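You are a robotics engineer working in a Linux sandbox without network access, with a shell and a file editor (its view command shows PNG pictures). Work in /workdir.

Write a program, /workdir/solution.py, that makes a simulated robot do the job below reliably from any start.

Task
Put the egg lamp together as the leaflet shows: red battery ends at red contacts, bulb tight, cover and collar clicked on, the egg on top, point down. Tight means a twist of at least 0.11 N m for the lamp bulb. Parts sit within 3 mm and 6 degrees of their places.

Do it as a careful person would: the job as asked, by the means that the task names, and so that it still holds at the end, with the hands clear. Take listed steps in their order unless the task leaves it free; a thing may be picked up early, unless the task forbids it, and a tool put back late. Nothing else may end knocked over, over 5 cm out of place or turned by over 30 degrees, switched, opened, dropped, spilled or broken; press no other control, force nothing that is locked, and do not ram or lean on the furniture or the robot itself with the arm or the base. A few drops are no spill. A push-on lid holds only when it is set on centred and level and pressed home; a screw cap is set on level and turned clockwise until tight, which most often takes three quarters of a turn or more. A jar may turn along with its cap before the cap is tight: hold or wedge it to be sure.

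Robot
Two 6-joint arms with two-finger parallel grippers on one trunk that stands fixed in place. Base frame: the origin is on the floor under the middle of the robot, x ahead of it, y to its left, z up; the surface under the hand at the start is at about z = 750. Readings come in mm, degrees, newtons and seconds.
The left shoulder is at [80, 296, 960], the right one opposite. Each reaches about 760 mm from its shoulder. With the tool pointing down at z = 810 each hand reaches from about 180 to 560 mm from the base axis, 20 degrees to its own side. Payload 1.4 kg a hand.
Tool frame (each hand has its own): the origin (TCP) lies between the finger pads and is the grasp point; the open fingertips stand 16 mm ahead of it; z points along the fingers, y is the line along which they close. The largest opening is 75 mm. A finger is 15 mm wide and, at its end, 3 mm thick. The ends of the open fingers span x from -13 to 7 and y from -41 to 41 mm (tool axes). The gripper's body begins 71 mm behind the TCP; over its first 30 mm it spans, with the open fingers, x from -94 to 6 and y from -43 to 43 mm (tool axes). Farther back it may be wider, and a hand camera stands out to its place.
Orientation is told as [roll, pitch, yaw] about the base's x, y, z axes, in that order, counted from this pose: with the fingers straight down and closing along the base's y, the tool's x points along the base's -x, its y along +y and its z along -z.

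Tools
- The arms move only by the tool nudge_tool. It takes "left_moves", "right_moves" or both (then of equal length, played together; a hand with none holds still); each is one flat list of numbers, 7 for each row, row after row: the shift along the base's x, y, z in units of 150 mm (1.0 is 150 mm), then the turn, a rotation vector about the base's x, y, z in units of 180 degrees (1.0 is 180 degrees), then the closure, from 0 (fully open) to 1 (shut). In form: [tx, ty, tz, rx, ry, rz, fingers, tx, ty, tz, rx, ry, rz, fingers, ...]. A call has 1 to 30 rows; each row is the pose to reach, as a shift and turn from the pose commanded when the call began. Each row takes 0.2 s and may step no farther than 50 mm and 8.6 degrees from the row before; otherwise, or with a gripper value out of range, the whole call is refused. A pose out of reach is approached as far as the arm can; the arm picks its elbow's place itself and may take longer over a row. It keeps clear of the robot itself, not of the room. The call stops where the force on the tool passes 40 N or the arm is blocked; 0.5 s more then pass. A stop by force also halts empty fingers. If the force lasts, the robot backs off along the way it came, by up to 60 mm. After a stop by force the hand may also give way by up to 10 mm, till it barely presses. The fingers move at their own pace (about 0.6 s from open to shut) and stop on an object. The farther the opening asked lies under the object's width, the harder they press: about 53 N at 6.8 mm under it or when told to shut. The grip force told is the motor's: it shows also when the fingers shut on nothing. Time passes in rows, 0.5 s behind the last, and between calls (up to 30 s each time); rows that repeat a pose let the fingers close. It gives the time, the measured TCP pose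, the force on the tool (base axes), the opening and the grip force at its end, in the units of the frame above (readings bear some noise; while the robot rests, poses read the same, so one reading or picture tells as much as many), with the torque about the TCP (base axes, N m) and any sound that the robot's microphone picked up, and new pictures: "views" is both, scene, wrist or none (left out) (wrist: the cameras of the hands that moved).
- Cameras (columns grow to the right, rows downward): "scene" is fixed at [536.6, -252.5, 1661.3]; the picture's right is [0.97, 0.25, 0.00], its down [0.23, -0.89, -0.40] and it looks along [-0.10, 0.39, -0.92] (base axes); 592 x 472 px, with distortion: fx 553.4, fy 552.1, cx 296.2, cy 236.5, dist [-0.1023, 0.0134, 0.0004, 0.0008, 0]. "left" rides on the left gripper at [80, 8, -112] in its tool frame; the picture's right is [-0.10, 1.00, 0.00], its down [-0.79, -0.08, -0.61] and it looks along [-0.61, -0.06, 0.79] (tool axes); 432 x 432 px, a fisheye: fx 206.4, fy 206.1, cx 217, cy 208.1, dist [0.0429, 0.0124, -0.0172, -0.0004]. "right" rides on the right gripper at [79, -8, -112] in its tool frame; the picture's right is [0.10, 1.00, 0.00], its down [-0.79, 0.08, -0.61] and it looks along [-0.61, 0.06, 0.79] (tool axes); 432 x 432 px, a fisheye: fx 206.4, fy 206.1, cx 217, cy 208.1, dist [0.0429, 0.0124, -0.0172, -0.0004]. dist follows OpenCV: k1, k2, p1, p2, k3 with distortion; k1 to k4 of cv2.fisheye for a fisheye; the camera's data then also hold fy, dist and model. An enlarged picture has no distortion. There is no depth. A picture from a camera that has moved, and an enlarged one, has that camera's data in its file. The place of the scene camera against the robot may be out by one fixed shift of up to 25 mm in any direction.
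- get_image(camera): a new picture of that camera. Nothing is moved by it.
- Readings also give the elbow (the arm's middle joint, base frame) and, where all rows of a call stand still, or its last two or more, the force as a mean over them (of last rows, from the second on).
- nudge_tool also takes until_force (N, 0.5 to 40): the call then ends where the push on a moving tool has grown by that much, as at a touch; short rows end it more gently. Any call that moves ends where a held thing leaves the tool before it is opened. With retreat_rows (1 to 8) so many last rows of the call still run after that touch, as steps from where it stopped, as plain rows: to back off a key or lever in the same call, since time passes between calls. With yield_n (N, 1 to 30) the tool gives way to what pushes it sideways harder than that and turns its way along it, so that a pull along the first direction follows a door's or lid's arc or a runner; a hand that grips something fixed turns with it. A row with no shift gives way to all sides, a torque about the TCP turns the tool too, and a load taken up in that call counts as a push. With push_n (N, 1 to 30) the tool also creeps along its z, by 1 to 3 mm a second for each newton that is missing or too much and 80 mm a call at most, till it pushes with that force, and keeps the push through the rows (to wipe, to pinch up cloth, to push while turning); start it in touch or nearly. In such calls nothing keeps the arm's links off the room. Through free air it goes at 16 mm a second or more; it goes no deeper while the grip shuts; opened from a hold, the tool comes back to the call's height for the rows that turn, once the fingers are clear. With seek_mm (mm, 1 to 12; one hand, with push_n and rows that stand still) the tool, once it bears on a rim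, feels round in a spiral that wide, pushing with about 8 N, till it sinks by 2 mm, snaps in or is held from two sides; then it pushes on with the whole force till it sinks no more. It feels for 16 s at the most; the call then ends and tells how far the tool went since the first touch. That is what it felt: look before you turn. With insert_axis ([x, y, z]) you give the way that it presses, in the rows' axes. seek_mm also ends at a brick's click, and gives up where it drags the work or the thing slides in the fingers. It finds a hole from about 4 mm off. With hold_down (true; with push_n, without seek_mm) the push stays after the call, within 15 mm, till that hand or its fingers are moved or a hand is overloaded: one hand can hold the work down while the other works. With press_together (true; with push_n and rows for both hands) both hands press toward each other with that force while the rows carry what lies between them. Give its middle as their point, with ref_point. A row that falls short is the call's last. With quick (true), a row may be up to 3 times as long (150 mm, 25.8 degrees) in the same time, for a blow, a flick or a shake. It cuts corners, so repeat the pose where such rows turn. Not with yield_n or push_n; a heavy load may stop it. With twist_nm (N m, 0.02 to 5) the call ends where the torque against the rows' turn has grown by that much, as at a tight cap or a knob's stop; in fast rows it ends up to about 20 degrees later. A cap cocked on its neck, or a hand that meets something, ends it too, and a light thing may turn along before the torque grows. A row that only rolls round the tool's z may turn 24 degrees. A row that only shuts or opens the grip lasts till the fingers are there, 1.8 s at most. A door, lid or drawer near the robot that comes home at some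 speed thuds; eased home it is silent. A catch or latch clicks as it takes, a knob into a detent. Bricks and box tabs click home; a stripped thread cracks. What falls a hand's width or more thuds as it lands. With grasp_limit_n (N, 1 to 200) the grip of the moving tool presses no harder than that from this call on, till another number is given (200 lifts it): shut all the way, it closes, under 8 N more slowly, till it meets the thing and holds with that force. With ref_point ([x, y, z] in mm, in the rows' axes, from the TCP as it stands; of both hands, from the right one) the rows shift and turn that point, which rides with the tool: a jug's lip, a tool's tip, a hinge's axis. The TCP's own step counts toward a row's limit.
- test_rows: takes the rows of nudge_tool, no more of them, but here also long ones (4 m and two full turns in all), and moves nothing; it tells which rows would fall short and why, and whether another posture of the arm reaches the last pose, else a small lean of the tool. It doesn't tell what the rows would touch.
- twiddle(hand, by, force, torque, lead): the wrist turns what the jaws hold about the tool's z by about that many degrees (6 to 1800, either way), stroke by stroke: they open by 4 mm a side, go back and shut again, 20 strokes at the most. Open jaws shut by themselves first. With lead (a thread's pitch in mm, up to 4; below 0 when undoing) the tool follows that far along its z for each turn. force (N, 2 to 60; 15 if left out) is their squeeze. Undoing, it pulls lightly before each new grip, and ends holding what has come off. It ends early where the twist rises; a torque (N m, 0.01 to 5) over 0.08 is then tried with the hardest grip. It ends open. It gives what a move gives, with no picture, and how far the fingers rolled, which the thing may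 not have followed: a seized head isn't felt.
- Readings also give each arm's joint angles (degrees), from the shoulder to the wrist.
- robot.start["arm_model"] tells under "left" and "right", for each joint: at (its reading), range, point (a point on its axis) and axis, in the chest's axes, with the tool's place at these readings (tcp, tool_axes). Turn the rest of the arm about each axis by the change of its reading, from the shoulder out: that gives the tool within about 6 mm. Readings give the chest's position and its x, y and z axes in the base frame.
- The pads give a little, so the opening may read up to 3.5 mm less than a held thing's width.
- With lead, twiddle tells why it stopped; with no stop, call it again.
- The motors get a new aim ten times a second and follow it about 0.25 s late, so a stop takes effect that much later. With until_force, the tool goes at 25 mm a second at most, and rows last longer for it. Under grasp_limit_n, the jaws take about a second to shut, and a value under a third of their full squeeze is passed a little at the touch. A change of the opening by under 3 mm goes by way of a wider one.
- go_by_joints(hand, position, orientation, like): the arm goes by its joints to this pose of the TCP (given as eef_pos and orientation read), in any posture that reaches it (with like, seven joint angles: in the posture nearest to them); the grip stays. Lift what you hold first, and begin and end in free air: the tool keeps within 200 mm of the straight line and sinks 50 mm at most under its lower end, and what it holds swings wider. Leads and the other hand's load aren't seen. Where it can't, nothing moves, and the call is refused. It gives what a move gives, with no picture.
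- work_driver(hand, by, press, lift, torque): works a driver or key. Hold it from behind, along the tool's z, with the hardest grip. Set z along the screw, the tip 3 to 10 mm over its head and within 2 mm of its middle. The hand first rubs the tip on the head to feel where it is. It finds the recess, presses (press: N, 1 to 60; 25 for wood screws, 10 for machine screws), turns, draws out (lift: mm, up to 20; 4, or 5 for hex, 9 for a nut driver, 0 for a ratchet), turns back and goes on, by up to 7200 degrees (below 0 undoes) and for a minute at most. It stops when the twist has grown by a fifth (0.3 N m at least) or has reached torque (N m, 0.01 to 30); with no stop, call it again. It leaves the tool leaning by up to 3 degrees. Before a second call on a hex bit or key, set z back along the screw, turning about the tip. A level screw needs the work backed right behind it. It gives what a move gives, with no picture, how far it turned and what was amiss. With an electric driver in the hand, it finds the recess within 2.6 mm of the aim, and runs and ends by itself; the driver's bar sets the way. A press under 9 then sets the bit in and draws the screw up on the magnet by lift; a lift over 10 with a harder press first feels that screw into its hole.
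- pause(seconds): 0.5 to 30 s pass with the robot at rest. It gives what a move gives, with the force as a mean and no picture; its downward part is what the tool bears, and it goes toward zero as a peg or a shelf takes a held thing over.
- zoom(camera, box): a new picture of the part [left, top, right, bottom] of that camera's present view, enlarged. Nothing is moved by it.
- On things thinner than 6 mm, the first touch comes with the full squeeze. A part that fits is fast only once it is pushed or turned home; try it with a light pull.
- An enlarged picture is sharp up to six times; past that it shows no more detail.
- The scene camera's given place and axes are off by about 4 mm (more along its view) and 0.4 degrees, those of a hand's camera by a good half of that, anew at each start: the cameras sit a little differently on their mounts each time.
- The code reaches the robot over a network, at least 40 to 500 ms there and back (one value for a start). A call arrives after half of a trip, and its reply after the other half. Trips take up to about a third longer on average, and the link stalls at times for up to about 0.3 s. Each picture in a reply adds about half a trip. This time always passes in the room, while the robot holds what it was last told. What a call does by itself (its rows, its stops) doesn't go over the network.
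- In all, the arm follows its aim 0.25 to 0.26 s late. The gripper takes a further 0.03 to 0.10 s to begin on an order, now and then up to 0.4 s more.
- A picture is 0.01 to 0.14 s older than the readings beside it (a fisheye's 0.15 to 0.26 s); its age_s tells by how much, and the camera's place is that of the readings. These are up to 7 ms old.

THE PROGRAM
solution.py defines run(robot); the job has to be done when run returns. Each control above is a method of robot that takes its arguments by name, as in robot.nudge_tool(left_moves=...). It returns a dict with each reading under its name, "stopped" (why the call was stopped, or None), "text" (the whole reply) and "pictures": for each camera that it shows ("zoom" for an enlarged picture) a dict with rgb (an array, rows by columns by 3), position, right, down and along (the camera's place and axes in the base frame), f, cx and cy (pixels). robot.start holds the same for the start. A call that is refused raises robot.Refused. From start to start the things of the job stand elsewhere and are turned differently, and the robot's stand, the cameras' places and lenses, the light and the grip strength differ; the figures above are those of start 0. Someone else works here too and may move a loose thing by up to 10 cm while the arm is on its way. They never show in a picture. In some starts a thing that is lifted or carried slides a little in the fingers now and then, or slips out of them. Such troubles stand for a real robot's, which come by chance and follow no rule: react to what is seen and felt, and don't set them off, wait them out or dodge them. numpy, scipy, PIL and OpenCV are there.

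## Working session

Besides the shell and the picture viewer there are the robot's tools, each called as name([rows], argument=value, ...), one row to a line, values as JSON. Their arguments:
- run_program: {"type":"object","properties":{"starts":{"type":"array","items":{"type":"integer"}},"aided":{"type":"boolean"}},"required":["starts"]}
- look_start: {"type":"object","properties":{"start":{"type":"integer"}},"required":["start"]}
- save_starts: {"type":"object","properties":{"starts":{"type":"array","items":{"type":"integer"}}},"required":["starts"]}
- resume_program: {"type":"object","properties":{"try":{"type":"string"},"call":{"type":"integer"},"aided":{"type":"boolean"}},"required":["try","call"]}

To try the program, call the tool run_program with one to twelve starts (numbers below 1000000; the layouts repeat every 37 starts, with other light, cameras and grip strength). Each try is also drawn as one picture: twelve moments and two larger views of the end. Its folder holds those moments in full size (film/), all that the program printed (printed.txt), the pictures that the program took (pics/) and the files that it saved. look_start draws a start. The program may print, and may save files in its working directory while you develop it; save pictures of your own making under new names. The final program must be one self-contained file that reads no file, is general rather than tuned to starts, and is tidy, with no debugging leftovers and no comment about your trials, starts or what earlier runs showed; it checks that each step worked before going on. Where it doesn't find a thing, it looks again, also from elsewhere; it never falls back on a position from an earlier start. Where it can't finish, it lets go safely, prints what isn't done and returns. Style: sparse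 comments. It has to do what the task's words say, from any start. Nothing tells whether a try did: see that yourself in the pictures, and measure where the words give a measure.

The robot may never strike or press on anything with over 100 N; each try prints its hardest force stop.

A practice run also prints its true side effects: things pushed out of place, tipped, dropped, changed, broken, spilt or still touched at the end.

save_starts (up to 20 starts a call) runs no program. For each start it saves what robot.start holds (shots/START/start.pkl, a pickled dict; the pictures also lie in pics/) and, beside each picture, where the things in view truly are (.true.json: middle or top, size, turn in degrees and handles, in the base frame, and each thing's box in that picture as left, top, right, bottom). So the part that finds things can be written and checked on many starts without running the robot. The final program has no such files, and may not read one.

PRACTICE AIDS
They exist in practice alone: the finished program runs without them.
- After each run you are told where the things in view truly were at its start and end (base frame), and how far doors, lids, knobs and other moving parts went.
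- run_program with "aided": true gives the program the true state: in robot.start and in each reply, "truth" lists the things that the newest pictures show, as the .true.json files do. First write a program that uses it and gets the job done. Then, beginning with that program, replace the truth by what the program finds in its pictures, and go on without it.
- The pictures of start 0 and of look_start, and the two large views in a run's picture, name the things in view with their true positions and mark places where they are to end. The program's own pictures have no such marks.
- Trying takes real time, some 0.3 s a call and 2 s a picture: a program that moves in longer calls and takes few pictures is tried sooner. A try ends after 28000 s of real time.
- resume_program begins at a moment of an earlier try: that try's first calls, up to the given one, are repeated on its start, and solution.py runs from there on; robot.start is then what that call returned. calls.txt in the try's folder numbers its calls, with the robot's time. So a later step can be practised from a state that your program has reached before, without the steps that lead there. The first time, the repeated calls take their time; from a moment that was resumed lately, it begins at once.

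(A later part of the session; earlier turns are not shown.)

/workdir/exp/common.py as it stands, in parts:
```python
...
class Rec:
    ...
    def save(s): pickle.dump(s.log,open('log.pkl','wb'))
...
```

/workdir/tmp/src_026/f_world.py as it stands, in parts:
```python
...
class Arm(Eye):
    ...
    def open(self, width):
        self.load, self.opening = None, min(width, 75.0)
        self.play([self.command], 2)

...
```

```bash
cd /workdir && cat src/g_see.py src/i_survey.py
```

```text
# ---------------------------------------------------------------- looking

AHEAD = np.array([450, 0, TABLE])


def levelled(T):
    return pose([T[0, 3], T[1, 3], TABLE], rz(yaw_of(T)))


def heading(hand, point):
    d = point - shoulder(hand)
    return math.degrees(math.atan2(d[1], d[0]))


def span(hand, points):
    return np.linalg.norm((points - shoulder(hand))[..., :2], axis=-1)


class Watcher:
    """Keeps track of where the things and the hands truly are."""

    def __init__(self, robot):
        self.belief, self.scene, self.sounds = Belief(), SceneCamera(robot), []
        self.left, self.right = Arm(robot, "left", self.sounds), Arm(robot, "right", self.sounds)
        self.board, self.base, self.scale = Thing("board"), Thing("base"), Thing("scale")
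        self.parts = [Thing(n) for n in ("collar", "battery", "battery", "lens", "cover", "chimney", "egg", "bulb")]
        self.mounted, self.fixed = {}, []
        self.redness = {1: 0.0, -1: 0.0}
        self.table_edge = None
        self.belief.reset(self.scene, spread(10, 0.4))
        for arm in (self.left, self.right):
            self.belief.reset(arm, Arm.UNKNOWN)

    def others(self, *but):
        return [t for t in [self.board, self.base, self.scale] + self.parts if t.T is not None and t not in but]

    def loose(self):
        return [part for part in self.parts if part not in self.mounted]

    def gap(self, points, *ignored):
        """The least distance from the points to the table and the things, up to 30 mm."""
        least = min(30.0, points[:, 2].min() - TABLE)
        for thing in self.others(*ignored):
            local = apply(inv(thing.T), points)
            local = local[thing.shape.bounds.distance(local) < least]
            if len(local):
                least = min(least, thing.shape.distance(local).min())
        return least

    def looks_of(self, thing):
        """The shape to seek for a thing, and the screens that may hide it."""
        own = self.fixed if thing is self.base else []
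        shape = Assembly([(thing.shape, pose())] + [(part.shape, self.mounted[part]) for part in own])
        return shape, [(t.shape, t.T) for t in self.others(thing, *own)]

    def ground(self, middle, reach, step):
        """A lattice of places on the table and the board."""
        P = lattice([middle[0], middle[1], TABLE], reach, step)
        if self.board.T is not None:
            inset = ([125, 155] - abs(apply(inv(self.board.T), P)[:, :2])).min(1)
            P[:, 2] += BOARD_TOP * ramp(inset, -20, 5)
        return P

    def put(self, thing, T, doubt):
        thing.T = T
        self.belief.reset(thing, doubt)

    def carry_mounted(self):
        for part, place in self.mounted.items():
            part.T = self.base.T @ place

    def read_contacts(self, view):
        """Gather, for each battery bay, how much redder its +x contact looks than the other."""
        for bay in self.redness:
            tabs = [[(BAY_X + end * 27.8, bay * BAY_Y + y, z) for y in (-3, 3) for z in (36, 44)] for end in (1, -1)]
            red = sample(colour(view, "red"), view.project(apply(self.base.T, tabs)))[..., 0].mean(1)
            self.redness[bay] += red[0] - red[1]

    def fade_play(self, arm):
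        """An arm's play is new once it has moved some way."""
        d = difference(arm.T, arm.last_seen_from)
        share = math.exp(-(norm(d[:3]) + 3 * norm(d[3:]) + 3) / 150)
        arm.last_seen_from = arm.T
        first = self.belief.slots[arm].start + 9
        self.belief.blend(slice(first, first + 6), share, (1 - share ** 2) * Arm.PLAY)
        arm.errors[9:] *= share

    def sight(self, eye, view, thing, guesses=()):
        """Find the thing about where it is expected in that view and learn from it."""
        doubt = self.belief.relative(thing, eye)[1]
        reach = 3 * math.sqrt(np.linalg.eigvalsh(doubt[:3, :3]).max())
        step = max(reach / 8, 2.5 / view.scale(thing.T[:3, 3]))
        leans = product(*([0] if sd < 3.5 else [-1.5 * sd, 0, 1.5 * sd] for sd in np.sqrt(doubt.diagonal()[3:])))
        slants = [(rot(lean) @ thing.T[:3, :3], 0) for lean in leans]
        shape, screens = self.looks_of(thing)
        guesses = guesses or likely_poses([view], shape, slants, lattice(thing.T[:3, 3], reach, step), step, 3)
        fit = best_fit([view], shape, guesses + [thing.T], doubt, min(2 * step, 6), screens, thing.T, 0.88)
        if fit.score < 0.5 or difference(fit.T, thing.T) @ np.linalg.solve(doubt, difference(fit.T, thing.T)) > 36:
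            return False
        self.belief.update(thing, eye, fit)
        eye.place(view)
        if thing is self.base and not self.mounted:
            self.read_contacts(view)
        if thing in self.mounted:
            self.mounted[thing] = inv(self.base.T) @ thing.T
        self.carry_mounted()
        return True

    def hiding_places(self, thing, middle, reach):
        """Where the thing may have come to rest."""
        places = self.ground(middle, reach, thing.kind.step)
        if thing in self.parts:
            places = places[apply(inv(self.table_edge), places)[:, 1] > -40]
            places = places[np.minimum(span("left", places), span("right", places)) < 650]
            over_base = apply(inv(self.base.T), places)[:, :2]
            places[(abs(over_base) < (85, 57.5)).all(1), 2] = TABLE + PLATE
            if self.loose() == [thing]:
                places[np.linalg.norm(over_base - SOCKET[:2], axis=1) < 12, 2] = TABLE + EGG_SEAT
        for other in self.others(thing, self.board, self.base, *self.mounted):
            places = places[other.shape.bounds.distance(apply(inv(other.T), places + 12 * UP)) > -5]
        return places

    def search(self, thing, views, middle, reach, enough=0.7, sieves=()):
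        """Seek the thing within `reach` of a place, in each way that it can rest; returns how well it matches."""
        kind, best = thing.kind, Fit(0.0, None, None)
        places = self.hiding_places(thing, middle, reach)
        for sieve in sieves:
            places = places[sieve(places)] if len(places) else places
        if not len(places):
            return 0.0
        shape, screens = self.looks_of(thing)
        for guess in (T for rest in kind.rests for T in likely_poses(views, shape, rest, places, kind.step, 6)):
            fit = refine(views, shape, guess, thing.doubt(10, 10) + spread(3, 0.3), kind.step, screens)
            rests = thing not in self.parts or abs(self.gap(apply(fit.T, thing.shape.skin), thing)) < 6
            best = fit if rests and fit.score > max(best.score, 0.48) else best
            if best.score > enough:
                break
        if best.score:
            self.put(thing, levelled(best.T) if kind.lean < 0.1 else best.T, thing.doubt(3, 4))
            self.carry_mounted()
        return best.score

    def find_board(self, eye, view):
        """The board fixes the frame in which everything else is placed."""
        kind, lean = self.board.kind, 0.4 if eye is self.scene else 4
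        guesses = likely_poses([view], kind.shape, kind.rests[0], self.ground(AHEAD, 450, kind.step), kind.step, 12)
        fit = best_fit([view], kind.shape, guesses, spread(15, (lean, lean, 10)), kind.step)
        if fit.score > 0.55:
            self.put(self.board, levelled(fit.T), spread(0.02, 0.01))
            if eye is self.scene:
                eye.T = self.board.T @ inv(fit.T) @ eye.T
                self.sight(eye, eye.place(view), self.board)
        return fit.score > 0.55

    def find_table_edge(self, views):
        """The table's edge runs somewhere in front of the board."""
        line = Shape([], [[(-150, 0, 0), (400, 0, 0)]], 12.0)
        places = apply(self.board.T, np.outer(np.arange(150, 350, 4), [0, -1, 0]))
        slants = [(self.board.T[:3, :3] @ rz(a), 0) for a in np.arange(-30, 31, 1.5)]
        guesses = likely_poses(views, line, slants, places, 4, 4)
        fit = best_fit(views, line, guesses, spread((5, 5, 1), (0.1, 0.1, 2)), 4)
        self.table_edge = fit.T if fit.score > 0.35 else self.board.T @ pose((0, -165, 0))

    def align_fingers(self, arm, views):
        """Correct where the camera sits on the hand, from the fingers' edges."""
        for view in views:
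            view.T, view.screens = arm.given_mount, []
        shape = finger_edges(75)
        places = np.concatenate([lattice(UP * z, 10, 1) for z in range(-8, 9, 2)])
        guesses = likely_poses(views, shape, upright(0), places, 1, 4)
        fit = best_fit(views, shape, guesses, spread(4, 0.05), 1.5, expected=pose())
        if fit.score > 0.45:
            arm.mount = inv(fit.T) @ arm.given_mount
        return fit.score > 0.45

    def register(self, arm, view):
        """Learn the arm's errors from the board, even where they are still large."""
        arm.place(view)
        self.fade_play(arm)
        arm.place(view)
        (shape, screens), T = self.looks_of(self.board), self.board.T
        slants = [(rot([a, b, c]) @ T[:3, :3], 0) for a in (-6, 0, 6) for b in (-6, 0, 6) for c in range(-9, 10, 3)]
        places = np.concatenate([lattice(T[:3, 3] + unit(T[:3, 3] - view.T[:3, 3]) * d, 80, 6) for d in (-24, 0, 24)])
        guesses = likely_poses([view], shape, slants, places, 6, 6) + [T]
        fit = best_fit([view], shape, guesses, spread(30, 5), 8, screens)
        return fit.score > 0.5 and self.sight(arm, view, self.board, [fit.T])

    def look(self, arm, thing, view=None):
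        """Measure the thing afresh with the hand's camera; False if it is not about where it was."""
        self.fade_play(arm)
        if thing in self.mounted:
            self.belief.reset(thing, spread(4, 4))
        else:
            self.belief.blend(self.belief.slots[thing], 1.0, thing.doubt(2.5, 1.5))
        return self.sight(arm, arm.place(view) if view else arm.zoom(thing.skin()), thing)

    def look_at_load(self, arm, view=None):
        """Measure how the thing lies in the fingers; False if it can't be made out."""
        thing = arm.load
        view = arm.place(view) if view else arm.zoom(apply(arm.T @ arm.grasp, thing.shape.skin))
        R = arm.T[:3, :3]
        doubt = spread((3, 0.7, 3), (2, 8, 2), R)
        screens = self.looks_of(thing)[1]
        fit = refine([view], thing.shape, thing.T, spread((3, 0.7, 3), 2, R), 2.0, screens)
        if fit.score < 0.75:
            slants = [(rot(R[:, 1] * a) @ thing.T[:3, :3], 0) for a in range(-24, 25, 4)]
            places = thing.T[:3, 3] + lattice((0, 0, 0), 14, 1) @ R[:, [0, 2, 1]].T
            guesses = likely_poses([view], thing.shape, slants, places, 1, 5)
            other = best_fit([view], thing.shape, guesses, doubt, 1.5, screens, thing.T)
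            fit = other if other.score > fit.score else fit
        if fit.score > 0.45:
            arm.grasp, thing.T = inv(arm.T) @ fit.T, fit.T
        return fit.score > 0.45


# ---------------------------------------------------------------- moving the cameras about

PARKED = {"left": np.array([-30.0, -3, 108, 70, 90, -50]), "right": np.array([-25.0, -3, 108, 70, 90, -50])}


def away_from(point, places):
    return np.linalg.norm((places - point)[:, :2], axis=1) > 20


def changed(before, after, places):
    """Where two pictures of the scene camera differ."""
    change = tones(after) - tones(before)
    change = np.linalg.norm(change - np.median(change, (0, 1)), axis=2) > 0.08
    return sample(cv2.blur(np.float32(change), (11, 11)), after.project(places + 20 * UP)) > 0.25


class Surveyor(Planner):
    """Takes the hands' cameras to where they find things."""

    stock = None

    def park(self, arm):
        goal = arm.true(forward(arm.name, PARKED[arm.name]))
        if norm(difference(goal, arm.aim)) > 15:
            self.travel(arm, goal, 0)

    def use(self, arm):
        self.park(self.left if arm is self.right else self.right)

    def calibrate(self, arm):
        """Look at the board from several postures; returns the views that could be placed."""
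        middle, beside = self.board.T[:3, 3], apply(self.board.T, (130, -70, 0))
        if arm is self.left:
            stops = [(middle, 330, 0, 0), (middle, 270, 70, 0), (middle, 300, 0, 25), (middle, 270, -70, 0)]
        else:
            stops = [(middle, 330, 0, 0), (middle, 270, -70, 0), (beside, 300, 0, 25), (beside, 270, 60, 0)]
        stops += [(middle, 350, 35, 10), (middle, 350, -35, 10), (middle, 280, 0, 0)]
        self.use(arm)
        waiting, placed, fingers, aligned = [], [], [], False
        for i, stop in enumerate(stops):
            if i > 3 and len(placed) > 3:
                break
            self.travel(arm, self.viewpoint(arm, *stop), 4)
            waiting.append(arm.snap())
            if not aligned:
                fingers.append(arm.zoom(apply(arm.T, [(6, 41, 15), (6, -41, 15), (6, 45, -11), (6, -45, -11)])))
                aligned = i > 0 and self.align_fingers(arm, fingers)
            while aligned and waiting:
                view = waiting.pop(0)
                if not placed:
                    arm.errors[:] = 0
                    self.belief.reset(arm, Arm.UNKNOWN)
                if self.register(arm, view):
                    placed.append(view)
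                    if self.base.T is not None:
                        self.sight(arm, view, self.base)
                elif len(placed) == 1:
                    placed.clear()  # of two views that disagree, either may be wrong
        if len(placed) < 3:
            raise Trouble("the %s hand's camera does not find the board" % arm.name)
        return placed[-4:]

    def overview(self):
        for arm in (self.left, self.right):
            self.park(arm)
        return self.scene.snap()

    def survey(self):
        view = self.overview()
        if self.board.T is None and not self.find_board(self.scene, view):
            arms = (self.visit(AHEAD + (0, y, 0), 350) for y in (120, -50))
            if not any(self.find_board(arm, arm.snap()) for arm in arms):
                raise Trouble("the board is not in sight")
        middle = self.board.T[:3, 3]
        self.search(self.base, [view], middle, 480)
        views = self.calibrate(self.left)
        near = self.calibrate(self.right) + [self.scene.place(view)]
        self.find_table_edge(near)
        self.search(self.scale, near[-3:], apply(self.board.T, (450, -50, 0)), 220)
        if self.base.T is None:
            self.refind(self.base)
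        regions = {"egg": (apply(self.board.T, EGG_RING), 230)}
        scores = [self.search(part, views + near, *regions.get(part.name, (middle, 330))) for part in self.parts]
        for part, score in zip(self.parts, scores):
            sure = score > 0.7 and (part.name == "battery" or angle(part.T[:3, 2], UP) < 20)
            if not (sure or score and self.confirm(part)):
                self.refind(part)

    def visit(self, point, distance, spin=0, tilt=0):
        """Point the camera of the nearer hand at a place."""
        arm = min((self.left, self.right), key=lambda a: span(a.name, point) + 100 * bool(a.load))
        self.use(arm)
        self.travel(arm, self.viewpoint(arm, point, distance, spin, tilt))
        return arm

    def confirm(self, thing):
        """Make sure of a find, and of how the thing rests, in an enlarged picture."""
        view = self.visit(thing.T[:3, 3], 240).zoom(thing.T[:3, 3] + 1.3 * (thing.skin() - thing.T[:3, 3]))
        score = self.search(thing, [view], thing.T[:3, 3], 10, enough=1)
        if thing.name == "egg" and abs(angle(thing.T[:3, 2], UP) - EGG_LYING) < 10:
            R = rz(math.degrees(math.atan2(thing.T[1, 2], thing.T[0, 2]))) @ ry(EGG_LYING)
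            self.put(thing, pose(thing.T[:3, 3], R), spread(3, 1))
        return score > 0.52

    def refind(self, thing):
        """Seek a thing that has moved, first near its old place and then farther off, from more viewpoints."""
        if thing in self.mounted:
            self.refind(self.base)
            if any(self.look_again(thing, spin) for spin in (-40, 40)):
                return
            del self.mounted[thing]
        last, views, mistaken = thing.T, [], []
        middle = np.r_[(self.board.T if last is None else last)[:2, 3], TABLE]
        for spin, distance, reach in ((-30, 280, 0), (30, 280, 150), (None, None, 480), (0, 350, 300), (60, 350, 600)):
            views.append(self.visit(middle, distance, spin).snap() if distance else self.overview())
            news = [partial(changed, self.stock, views[-1])] if self.stock and not distance else []
            for _ in range(2):
                if not (reach and self.search(thing, views, middle, reach, sieves=mistaken + news)):
                    break
                mistaken.append(partial(away_from, thing.T[:3, 3]))
                if thing is self.base or self.confirm(thing):
                    return
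                thing.T = last
        raise Lost(thing)

    def take_stock(self):
        """With the arms out of the way, check that the loose things are still where they were."""
        view = self.overview()
        for thing in [self.base] + self.loose():
            shape, screens = self.looks_of(thing)
            if refine([view], shape, thing.T, thing.doubt(3, 2) + spread(0.5, 0.1), 3, screens).score < 0.42:
                self.refind(thing)
        self.stock = view

    def inspect(self, arm, part):
        """Measure how the part sits on the base; False if it isn't seen there."""
        view = arm.zoom(np.r_[part.skin(), self.base.skin()])
        if not self.look(arm, self.base, view):
            raise Lost(self.base)
        if not self.look(arm, part, None if part.name == "egg" else view):
            return False
        return part.name == "battery" or paint_match([view], part.shape, part.T[:3, :3], part.T[None, :3, 3])[0] > 0.3

    def look_again(self, part, spin=0):
        return self.inspect(self.visit(part.T[:3, 3], 220, spin, 21), part)

    def look_from_both_sides(self, part):
        """One view shows a lean only across its line of sight."""
        for arm in (self.right, self.left):
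            self.use(arm)
            self.travel(arm, self.viewpoint(arm, part.T[:3, 3], 240, 0, 48))
            self.inspect(arm, part)
```

```bash
cd /workdir && cat src/d_parts.py
```

```text
# ---------------------------------------------------------------- the things' shapes, in mm

TABLE = 750.0
BOARD_TOP = 8.0
EGG_RING = np.array([80.0, -100, 0])
EGG_LYING = 76
PLATE = 28.0
SOCKET = np.array([42.0, 0, 0])
BOSS_TOP = 47.0
EGG_SEAT = 120.0
BAY_X, BAY_Y = -42.0, 22.0


def ring(r, z):
    return circle(r, z, r)[0]


def base_shape():
    solids = [Block((-85, -57.5, 3), (85, 57.5, PLATE), 3.0),
              Turned([(7.5, PLATE), (23.5, PLATE), (23.5, 44), (21.5, BOSS_TOP), (9.4, BOSS_TOP), (7.5, 44)],
                     [(21.5, BOSS_TOP), (9.4, BOSS_TOP)], SOCKET)]
    lines = []
    for bay in (1, -1):
        y = bay * BAY_Y
        minus, plus = np.array([BAY_X + bay * 8.2, y + 4.2, PLATE]), np.array([BAY_X - bay * 7.9, y, PLATE])
        for end in (1, -1):
            solids.append(Block((BAY_X + end * 27, y - 7, PLATE), (BAY_X + end * 28.7, y + 7, 49.2), drawn=end != bay))
            x = BAY_X + end * 17
            solids.append(Block((x - 1.4, y - 13.7, PLATE), (x + 1.4, y + 13.7, PLATE + 1.8)))
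            lines.append([minus + (-5, end * 2.65, 0), minus + (5, end * 2.65, 0)])
            lines.append([minus + (end * 5.3, -2, 0), minus + (end * 5.3, 2, 0)])
            for side in (1, -1):
                solids.append(Block((x - 1.4, y + side * 13.7, PLATE), (x + 1.4, y + side * 16.4, 44)))
                lines.append([plus + (side * 2, 1.07 + end * 1.4, 0), plus + (side * 5.5, 1.07 + end * 1.4, 0)])
                lines.append([plus + (end * 1.4, side * 2, 0), plus + (end * 1.4, side * 5.5, 0)])
    return Shape(solids, lines, 3.0, [("teal", [(x, y, PLATE) for x in (-76, 0, 76) for y in (-49, 49)])])


def board_shape():
    solids = [Block((-125, -155, 0), (125, 155, BOARD_TOP), 0.6), Block((-125, 147.4, BOARD_TOP), (125, 155, 30), 0.6),
              Turned([(7, 8), (10.5, 8), (10.5, 20), (7, 20)], [(10.5, 20), (7, 20)], (5, -110, 0)),
              Turned([(14, 8), (20.5, 8), (20.5, 21), (17.5, 21), (14, 17)], [(20.5, 21), (17.5, 21)], EGG_RING)]
    for x in (-97, -63):
        for y in (-133.2, -102.8, -73.2, -42.8):
            solids.append(Block((x - 1.6, y - 1.2, BOARD_TOP), (x + 1.6, y + 1.2, 24), drawn=False))
    wood = [(x, y, BOARD_TOP) for x in (-110, -37, 37, 110) for y in (-140, -70, 0, 70, 135)]
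    return Shape(solids, step=4.0, paints=[("wood", wood)])


def scale_shape():
    lines = [[(s * 85, -90, 16), (s * 85, 90, 16)] for s in (1, -1)]
    lines += [[(-65, s * 110, 16), (65, s * 110, 16)] for s in (1, -1)]
    return Shape([Block((-85, -110, 0), (85, 110, 16), drawn=False)], lines, 8.0, [("plain", ring(70, 18))])


def battery_shape():
    cell = Turned([(0, -25), (12.3, -25), (13, -24.1), (13, 22.8), (0, 22.8)], [(12.3, -25), (13, 8), (13, 22.8)])
    nub = Turned([(0, 22.8), (3, 22.8), (3, 25), (0, 25)], drawn=False)
    return Shape([cell, nub], paints=[("red", ring(9, 19)), ("plain", ring(6, -13))])


def cover_shape():
    box, handle = Block((-33.4, -43.5, -26), (33.4, 43.5, 7.3), 1.0), Block((-6, -21.5, 6), (6, 21.5, 26), 2.0)
    return Shape([box, handle], paints=[("plain", ring(28, 7))])


def bulb_shape():
    thread = Turned([(0, -26.5), (5.6, -26.5), (6.5, -25), (6.5, -8.5), (0, -8.5)])
    glass = Turned([(0, -8.5), (7.6, -8.5), (15, 1.5), (15, 16.5), (11, 23.5), (0, 26.5)])
    return Shape([thread, glass], step=1.5, paints=[("plain", ring(8, 13))])


def chimney_shape():
    wall = [(27, -39), (27, 39), (25.5, 39), (24.3, 35), (24.3, 28), (19, 28), (19, 25), (24.5, 25), (24.5, -39)]
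    return Shape([Turned(wall, [(27, 39), (19, 28)])])


def lens_shape():
    body = [(23.5, -11), (23.5, 11), (18.2, 11), (18.2, 0.5), (0, 0.5), (0, -11)]
    return Shape([Turned(body, [(23.5, 11), (18.2, 11), (18.2, 0.5)])], paints=[("brass", ring(21, 10))])


def collar_shape():
    wall = [(28, -11), (28, 11), (18.1, 11), (12.5, 5), (12.5, 1), (24.3, 1), (24.3, -11)]
    return Shape([Turned(wall, [(28, 11), (18.1, 11), (12.5, 5)])], paints=[("red", ring(23, 10))])


def egg_shape():
    t = np.linspace(0, np.pi, 33)
    shell = Turned(np.c_[22.7 * np.sin(t) * (1 + 0.105 * np.cos(t)), 31 * np.cos(t)])
    return Shape([shell], paints=[("plain", ring(15, 3))])


def turns(step, period=360, lean=0, height=0.0):
    """A way to rest, as (rotation, height of the middle) for every heading."""
    return [(rz(a) @ ry(lean), height) for a in np.arange(0, period, step)]


def upright(height, lean=0):
    return turns(360, 360, lean, height)


Kind = namedtuple("Kind", "shape rests step lean", defaults=(5.0, 5.0))
KINDS = {
    "board": Kind(board_shape(), [turns(5)], 10.0, 0.02),
    "base": Kind(base_shape(), [turns(8)], 6.0, 0.02),
    "scale": Kind(scale_shape(), [turns(7.5, 180)], 8.0, 0.02),
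    "battery": Kind(battery_shape(), [turns(20, lean=90, height=15), upright(25) + upright(25, 180)], 4.0, 1.0),
    "cover": Kind(cover_shape(), [turns(15, 180, height=26)]),
    "bulb": Kind(bulb_shape(), [upright(26.5), turns(20, lean=90, height=15) + turns(20, lean=72, height=14),
                                turns(30, lean=122, height=21) + turns(45, lean=157, height=26)], 4.0, 1.5),
    "chimney": Kind(chimney_shape(), [upright(39), turns(15, lean=90, height=27)]),
    "lens": Kind(lens_shape(), [upright(11)], 4.0),
    "collar": Kind(collar_shape(), [upright(11)]),
    "egg": Kind(egg_shape(), [upright(31), turns(30, lean=EGG_LYING, height=22)]),
}

TRUNK = Block((-200, -480, 600), (172, 480, 845))
FINGER = [(16, -7, 3.0), (-10.8, -28, 7.8), (-47, -66, 22.9), (-71, -90, 23.5)]


def finger_section(back, thick):
    return (6, 0), (6, thick), (back / 2, 0.8 * thick), (back, 0.4 * thick), (back, 0)


@lru_cache(None)
def hand_shape(width, whole=False):
    """The gripper in the tool's frame; the whole hand also has its motor and camera, with room to spare."""
    solids = [Block((-94, -50, -120), (8, 50, -66))]
    for s in (1, -1):
        slices = [[(x, s * (width / 2 + y), z) for x, y in finger_section(back, thick)] for z, back, thick in FINGER]
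        solids += map(Hull, slices, slices[1:], (3, 9, 14))
    if whole:
        solids += [Block((-98, -54, -200), (10, 54, -62)), Block((10, -20, -145), (57, 20, -105)),
                   Block((57, -34, -152), (116, 34, -93))]
    return Shape(solids)


def finger_edges(width):
    w, lines = width / 2, []
    for s in (1, -1):
        knuckle = (6, s * (w + 7.8), -10.8)
        lines += [[(6, s * (w + 3.1), 15), knuckle], [knuckle, (6, s * (w + 22.9), -47)],
                  [(5, s * w, 16), (-7, s * w, 16)], [(-7, s * w, 16), (-18, s * w, 0)]]
        lines += [[(6, s * (w + 0.2), 16), (6, s * (w + 2.3), 16)]] * 3
    return Shape([], lines)
```

```bash
cd /workdir && cat > tmp/m.py <<'E'
import sys
from PIL import Image, ImageDraw
d=sys.argv[1]; cols=int(sys.argv[2]); S=int(sys.argv[3]); names=sys.argv[4:]
W=Image.new('RGB',(cols*S,((len(names)+cols-1)//cols)*S))
for i,n in enumerate(names):
    n,_,box=n.partition('@')
    im=Image.open(f'{d}/pics/{n}.png').convert('RGB')
    if box: im=im.crop(tuple(map(int,box.split(','))))
    k=S/max(im.size); im=im.resize((int(im.width*k),int(im.height*k)),Image.LANCZOS)
    ImageDraw.Draw(im).text((3,3),n,fill='yellow'); W.paste(im,(i%cols*S,i//cols*S))
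W.save('tmp/a.png')
E
python3 tmp/m.py runs/026_start206 4 330 102_scene@160,160,400,340 125_zoom 127_scene@160,160,400,340 129_zoom 135_left 137_left 140_zoom 144_zoom; cat src/j_hands.py
```

```text
# ---------------------------------------------------------------- handling things

FINGERTIP = np.array([5.0, 0, 16])


def spins_of(thing):
    """The turns about its own axis that leave the thing looking the same."""
    return (0, 180) if thing.name == "cover" else range(0, 360, 5)


def lip_missing(view, chimney):
    """The chimney's ends differ only by the lip inside its top."""
    P, tangent = outline(view, chimney.shape, chimney.T)
    lip = np.hypot(P[:, 0], P[:, 1]) < 20
    return lip.sum() > 20 and edge_offsets(view, *normals(view, chimney.T, P[lip], tangent[lip]), 2.5)[1].mean() < 0.3


class Handler(Surveyor):
    """Takes, sets down, presses and turns things."""

    def check_room(self, arm, thing, T, hold, opening):
        if arm.room(T @ hold) < -4 or self.clearance(thing, T, hold, opening) < -2:
            raise Trouble("the hand has no room at the %s" % thing.name)

    def take(self, arm, thing, grip, stand):
        """Close the fingers on the thing, following it by sight."""
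        self.use(arm)
        planned, back = thing.T, stand_off(thing, stand.hold)
        arm.opening = stand.opening
        self.travel(arm, backed(thing.T @ stand.hold, back))
        view = arm.zoom(thing.skin())
        if not self.look(arm, thing, view):
            raise Lost(thing)
        if thing.name == "chimney" and angle(thing.T[:3, 2], UP) > 45 and lip_missing(view, thing):
            thing.T = thing.T @ pose(R=ry(180))
        T, moved = thing.T @ stand.hold, difference(thing.T, planned)
        if norm(moved[:3]) > 8 or norm(moved[3:]) > 10:
            raise Trouble("the %s does not lie as expected" % thing.name)
        self.check_room(arm, thing, thing.T, stand.hold, stand.opening)
        arm.slide(*[backed(T, back - 3)] * 2, T, step=5, rest=3)
        if norm(arm.T[:3, 3] - T[:3, 3]) > 7:
            raise Trouble("the fingers do not get round the %s" % thing.name)
        if self.look(arm, thing) and norm((thing.T @ stand.hold - T)[:3, 3]) > 1:
            arm.slide(thing.T @ stand.hold, step=3, rest=2)
        grasp = inv(arm.T) @ thing.T
        arm.close(grip.force)
        arm.grip = grip
        if not arm.holding() or arm.width > grip.width + 4:
            raise Trouble("the fingers missed the %s" % thing.name)
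        arm.load, arm.grasp = thing, shifted(grasp, (0, -apply(grasp, grip.point)[1], 0))

    def release(self, arm, opening):
        thing, hold = arm.load, inv(arm.grasp)
        arm.relax()
        self.put(thing, arm.T @ arm.grasp, thing.doubt(1, 2))
        arm.open(opening)
        arm.slide(backed(arm.aim, stand_off(thing, hold)), step=5, rest=2)

    def pick(self, thing, way):
        arm = way.arm
        self.take(arm, thing, way.grip, way.pick)
        self.mounted.pop(thing, None)
        thing.taken_from.append(thing.T)
        arm.picked_at = arm.aim
        arm.slide(shifted(arm.aim, RISE[thing.name] * UP), step=6, rest=2)
        self.check_load(arm)

    def check_load(self, arm, view=None):
        if not arm.holding():
            raise Lost(arm.load)
        if not self.look_at_load(arm, view) and view:
            self.look_at_load(arm)

    def leaving_stand(self, arm, goal, slant=0):
        hold = inv(stepped(arm.grasp, np.r_[0, 0, 0, 0, slant, 0]))
        return self.best_stand(arm, arm.load, goal, arm.grip, [pose(R=rz(a)) @ hold for a in spins_of(arm.load)])

    def set_down(self, arm, support, place, stand, rise):
        """Lower the held thing by sight to a place in the support's frame."""
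        thing, place = arm.load, place @ stand.hold @ arm.grasp

        def tool(height):
            return shifted(support.T @ place, height * UP) @ inv(arm.grasp)

        def measure():
            view = arm.zoom(np.r_[apply(arm.T @ arm.grasp, thing.shape.skin), support.skin()])
            self.check_load(arm, view)
            if not self.look(arm, support, view) and support is self.base:
                raise Lost(support)
            self.check_room(arm, thing, support.T @ place, inv(arm.grasp), stand.opening)

        self.travel(arm, tool(rise + 4))
        for _ in range(2):
            for height in (rise - 3, rise - 5):
                measure()
                arm.slide(tool(height), step=4, rest=3)
            if self.sink(arm, tool(min(rise - 15, 14)), 4) and self.sink(arm, tool(-2), 6):
                return
            arm.slide(tool(rise + 4), step=5, rest=3)
        raise Trouble("the %s does not go into its place" % thing.name)

    def sink(self, arm, goal, within):
        """Lower the tool to the goal; where a rim holds it up, rub lightly round in a widening spiral."""
        way = [goal]
        for first in range(0, 1350, 150):
            arm.slide(*way, step=3, rest=1)
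            short = arm.T[2, 3] - goal[2, 3]
            if short < within:
                return True
            arc = [shifted(goal, (2 + a / 400) * rz(a)[:, 0]) for a in range(first, first + 180, 30)]
            way = [shifted(T, (short - 1.5) * UP) for T in arc] + arc[-1:]
        return False

    def nestle(self, arm):
        """Press lightly and circle inward, so that a round thing bears all round and won't roll when let go."""
        seat = shifted(arm.aim, -3 * UP)
        arm.slide(*[shifted(seat, min(a / 60, (900 - a) / 250) * rz(a)[:, 0]) for a in range(0, 901, 45)], rest=1)

    def clicked(self):
        """Whether a catch has taken, and not let go again, since the last part was put in place."""
        catches = [sound for sound in self.sounds if sound in ("snap", "click", "pop")]
        return bool(catches) and catches[-1] != "pop"

    def click_home(self, arm):
        """Press down, harder and harder, until a catch is heard."""
        start = arm.aim
        for depth in (4, 9, 15, 22):
            if not self.clicked():
                arm.slide(shifted(start, -depth * UP), step=2, rest=1)

    def press(self, arm, part, top, opening):
        """Press a part home on both sides of its middle, with the fingertips under the wrist."""
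        self.use(arm)
        R = rz(heading(arm.name, part.T[:3, 3])) @ ry(-11) @ FINGERS_DOWN

        def tool(height):
            return pose(part.T[:3, 3] + (top + height) * UP - R @ FINGERTIP, R)

        arm.opening = opening
        self.travel(arm, tool(30))
        if not self.inspect(arm, part):
            raise Lost(part)
        arm.slide(tool(26), tool(0), step=5, rest=2)
        self.click_home(arm)
        arm.slide(tool(30), step=6, rest=3)
        if not self.clicked():
            raise Trouble("the %s does not click" % part.name)

    def longest_stroke(self, arm, bulb):
        """The hold on the bulb that allows the longest clockwise turn, and that turn."""
        def feasible(T):
            skin = apply(T, hand_shape(48, True).skin)
            return min(arm.room(T), arm.room(backed(T, 45))) > 8 and self.gap(skin, bulb) > 6

        options = []
        for lean in range(0, 31, 5):
            holds = [hold_pose(GRIPS["bulb"][0], lean, -a) for a in range(0, 360, 5)]
            free = [feasible(bulb.T @ hold) for hold in holds]
            for i, hold in enumerate(holds):
                options.append((5 * (free[i:] + free[:i] + [False]).index(False) - 5, lean, hold))
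        sweep, _, hold = max(options, key=lambda option: option[0] - 2 * option[1])
        if sweep < 60:
            raise Trouble("the bulb is out of reach")
        return Stand(0, hold, 48), sweep

    def screw(self, arm, bulb):
        """Turn the bulb clockwise, stroke by stroke, until it has twice held against the twist."""
        turned = 0
        while turned < 1500:
            self.mounted[bulb] = pose(SOCKET + UP * self.mounted[bulb][2, 3])
            self.carry_mounted()
            stand, sweep = self.longest_stroke(arm, bulb)
            self.take(arm, bulb, GRIPS["bulb"][0], stand)
            tight = self.turn(arm, sweep - 20, 0.15) and self.turn(arm, 25, 0.25)
            turned += sweep - 20
            self.release(arm, stand.opening)
            arm.realign()
            if not self.inspect(arm, bulb):
                raise Lost(bulb)
            if tight:
                return
        raise Trouble("the bulb does not come tight")

    def turn(self, arm, by, twist):
        """Turn the held bulb down its thread; True if the twist stopped it."""
        axis, start = pose((arm.aim @ arm.grasp)[:3, 3]), arm.aim
        way = [axis @ pose(-UP * a / 90, rz(-a)) @ inv(axis) @ start for a in np.linspace(0, by, 2 + by // 7)[1:]]
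        return "torque" in (arm.slide(*way, step=12, may_stop=True, twist_nm=twist)["stopped"] or "")
```

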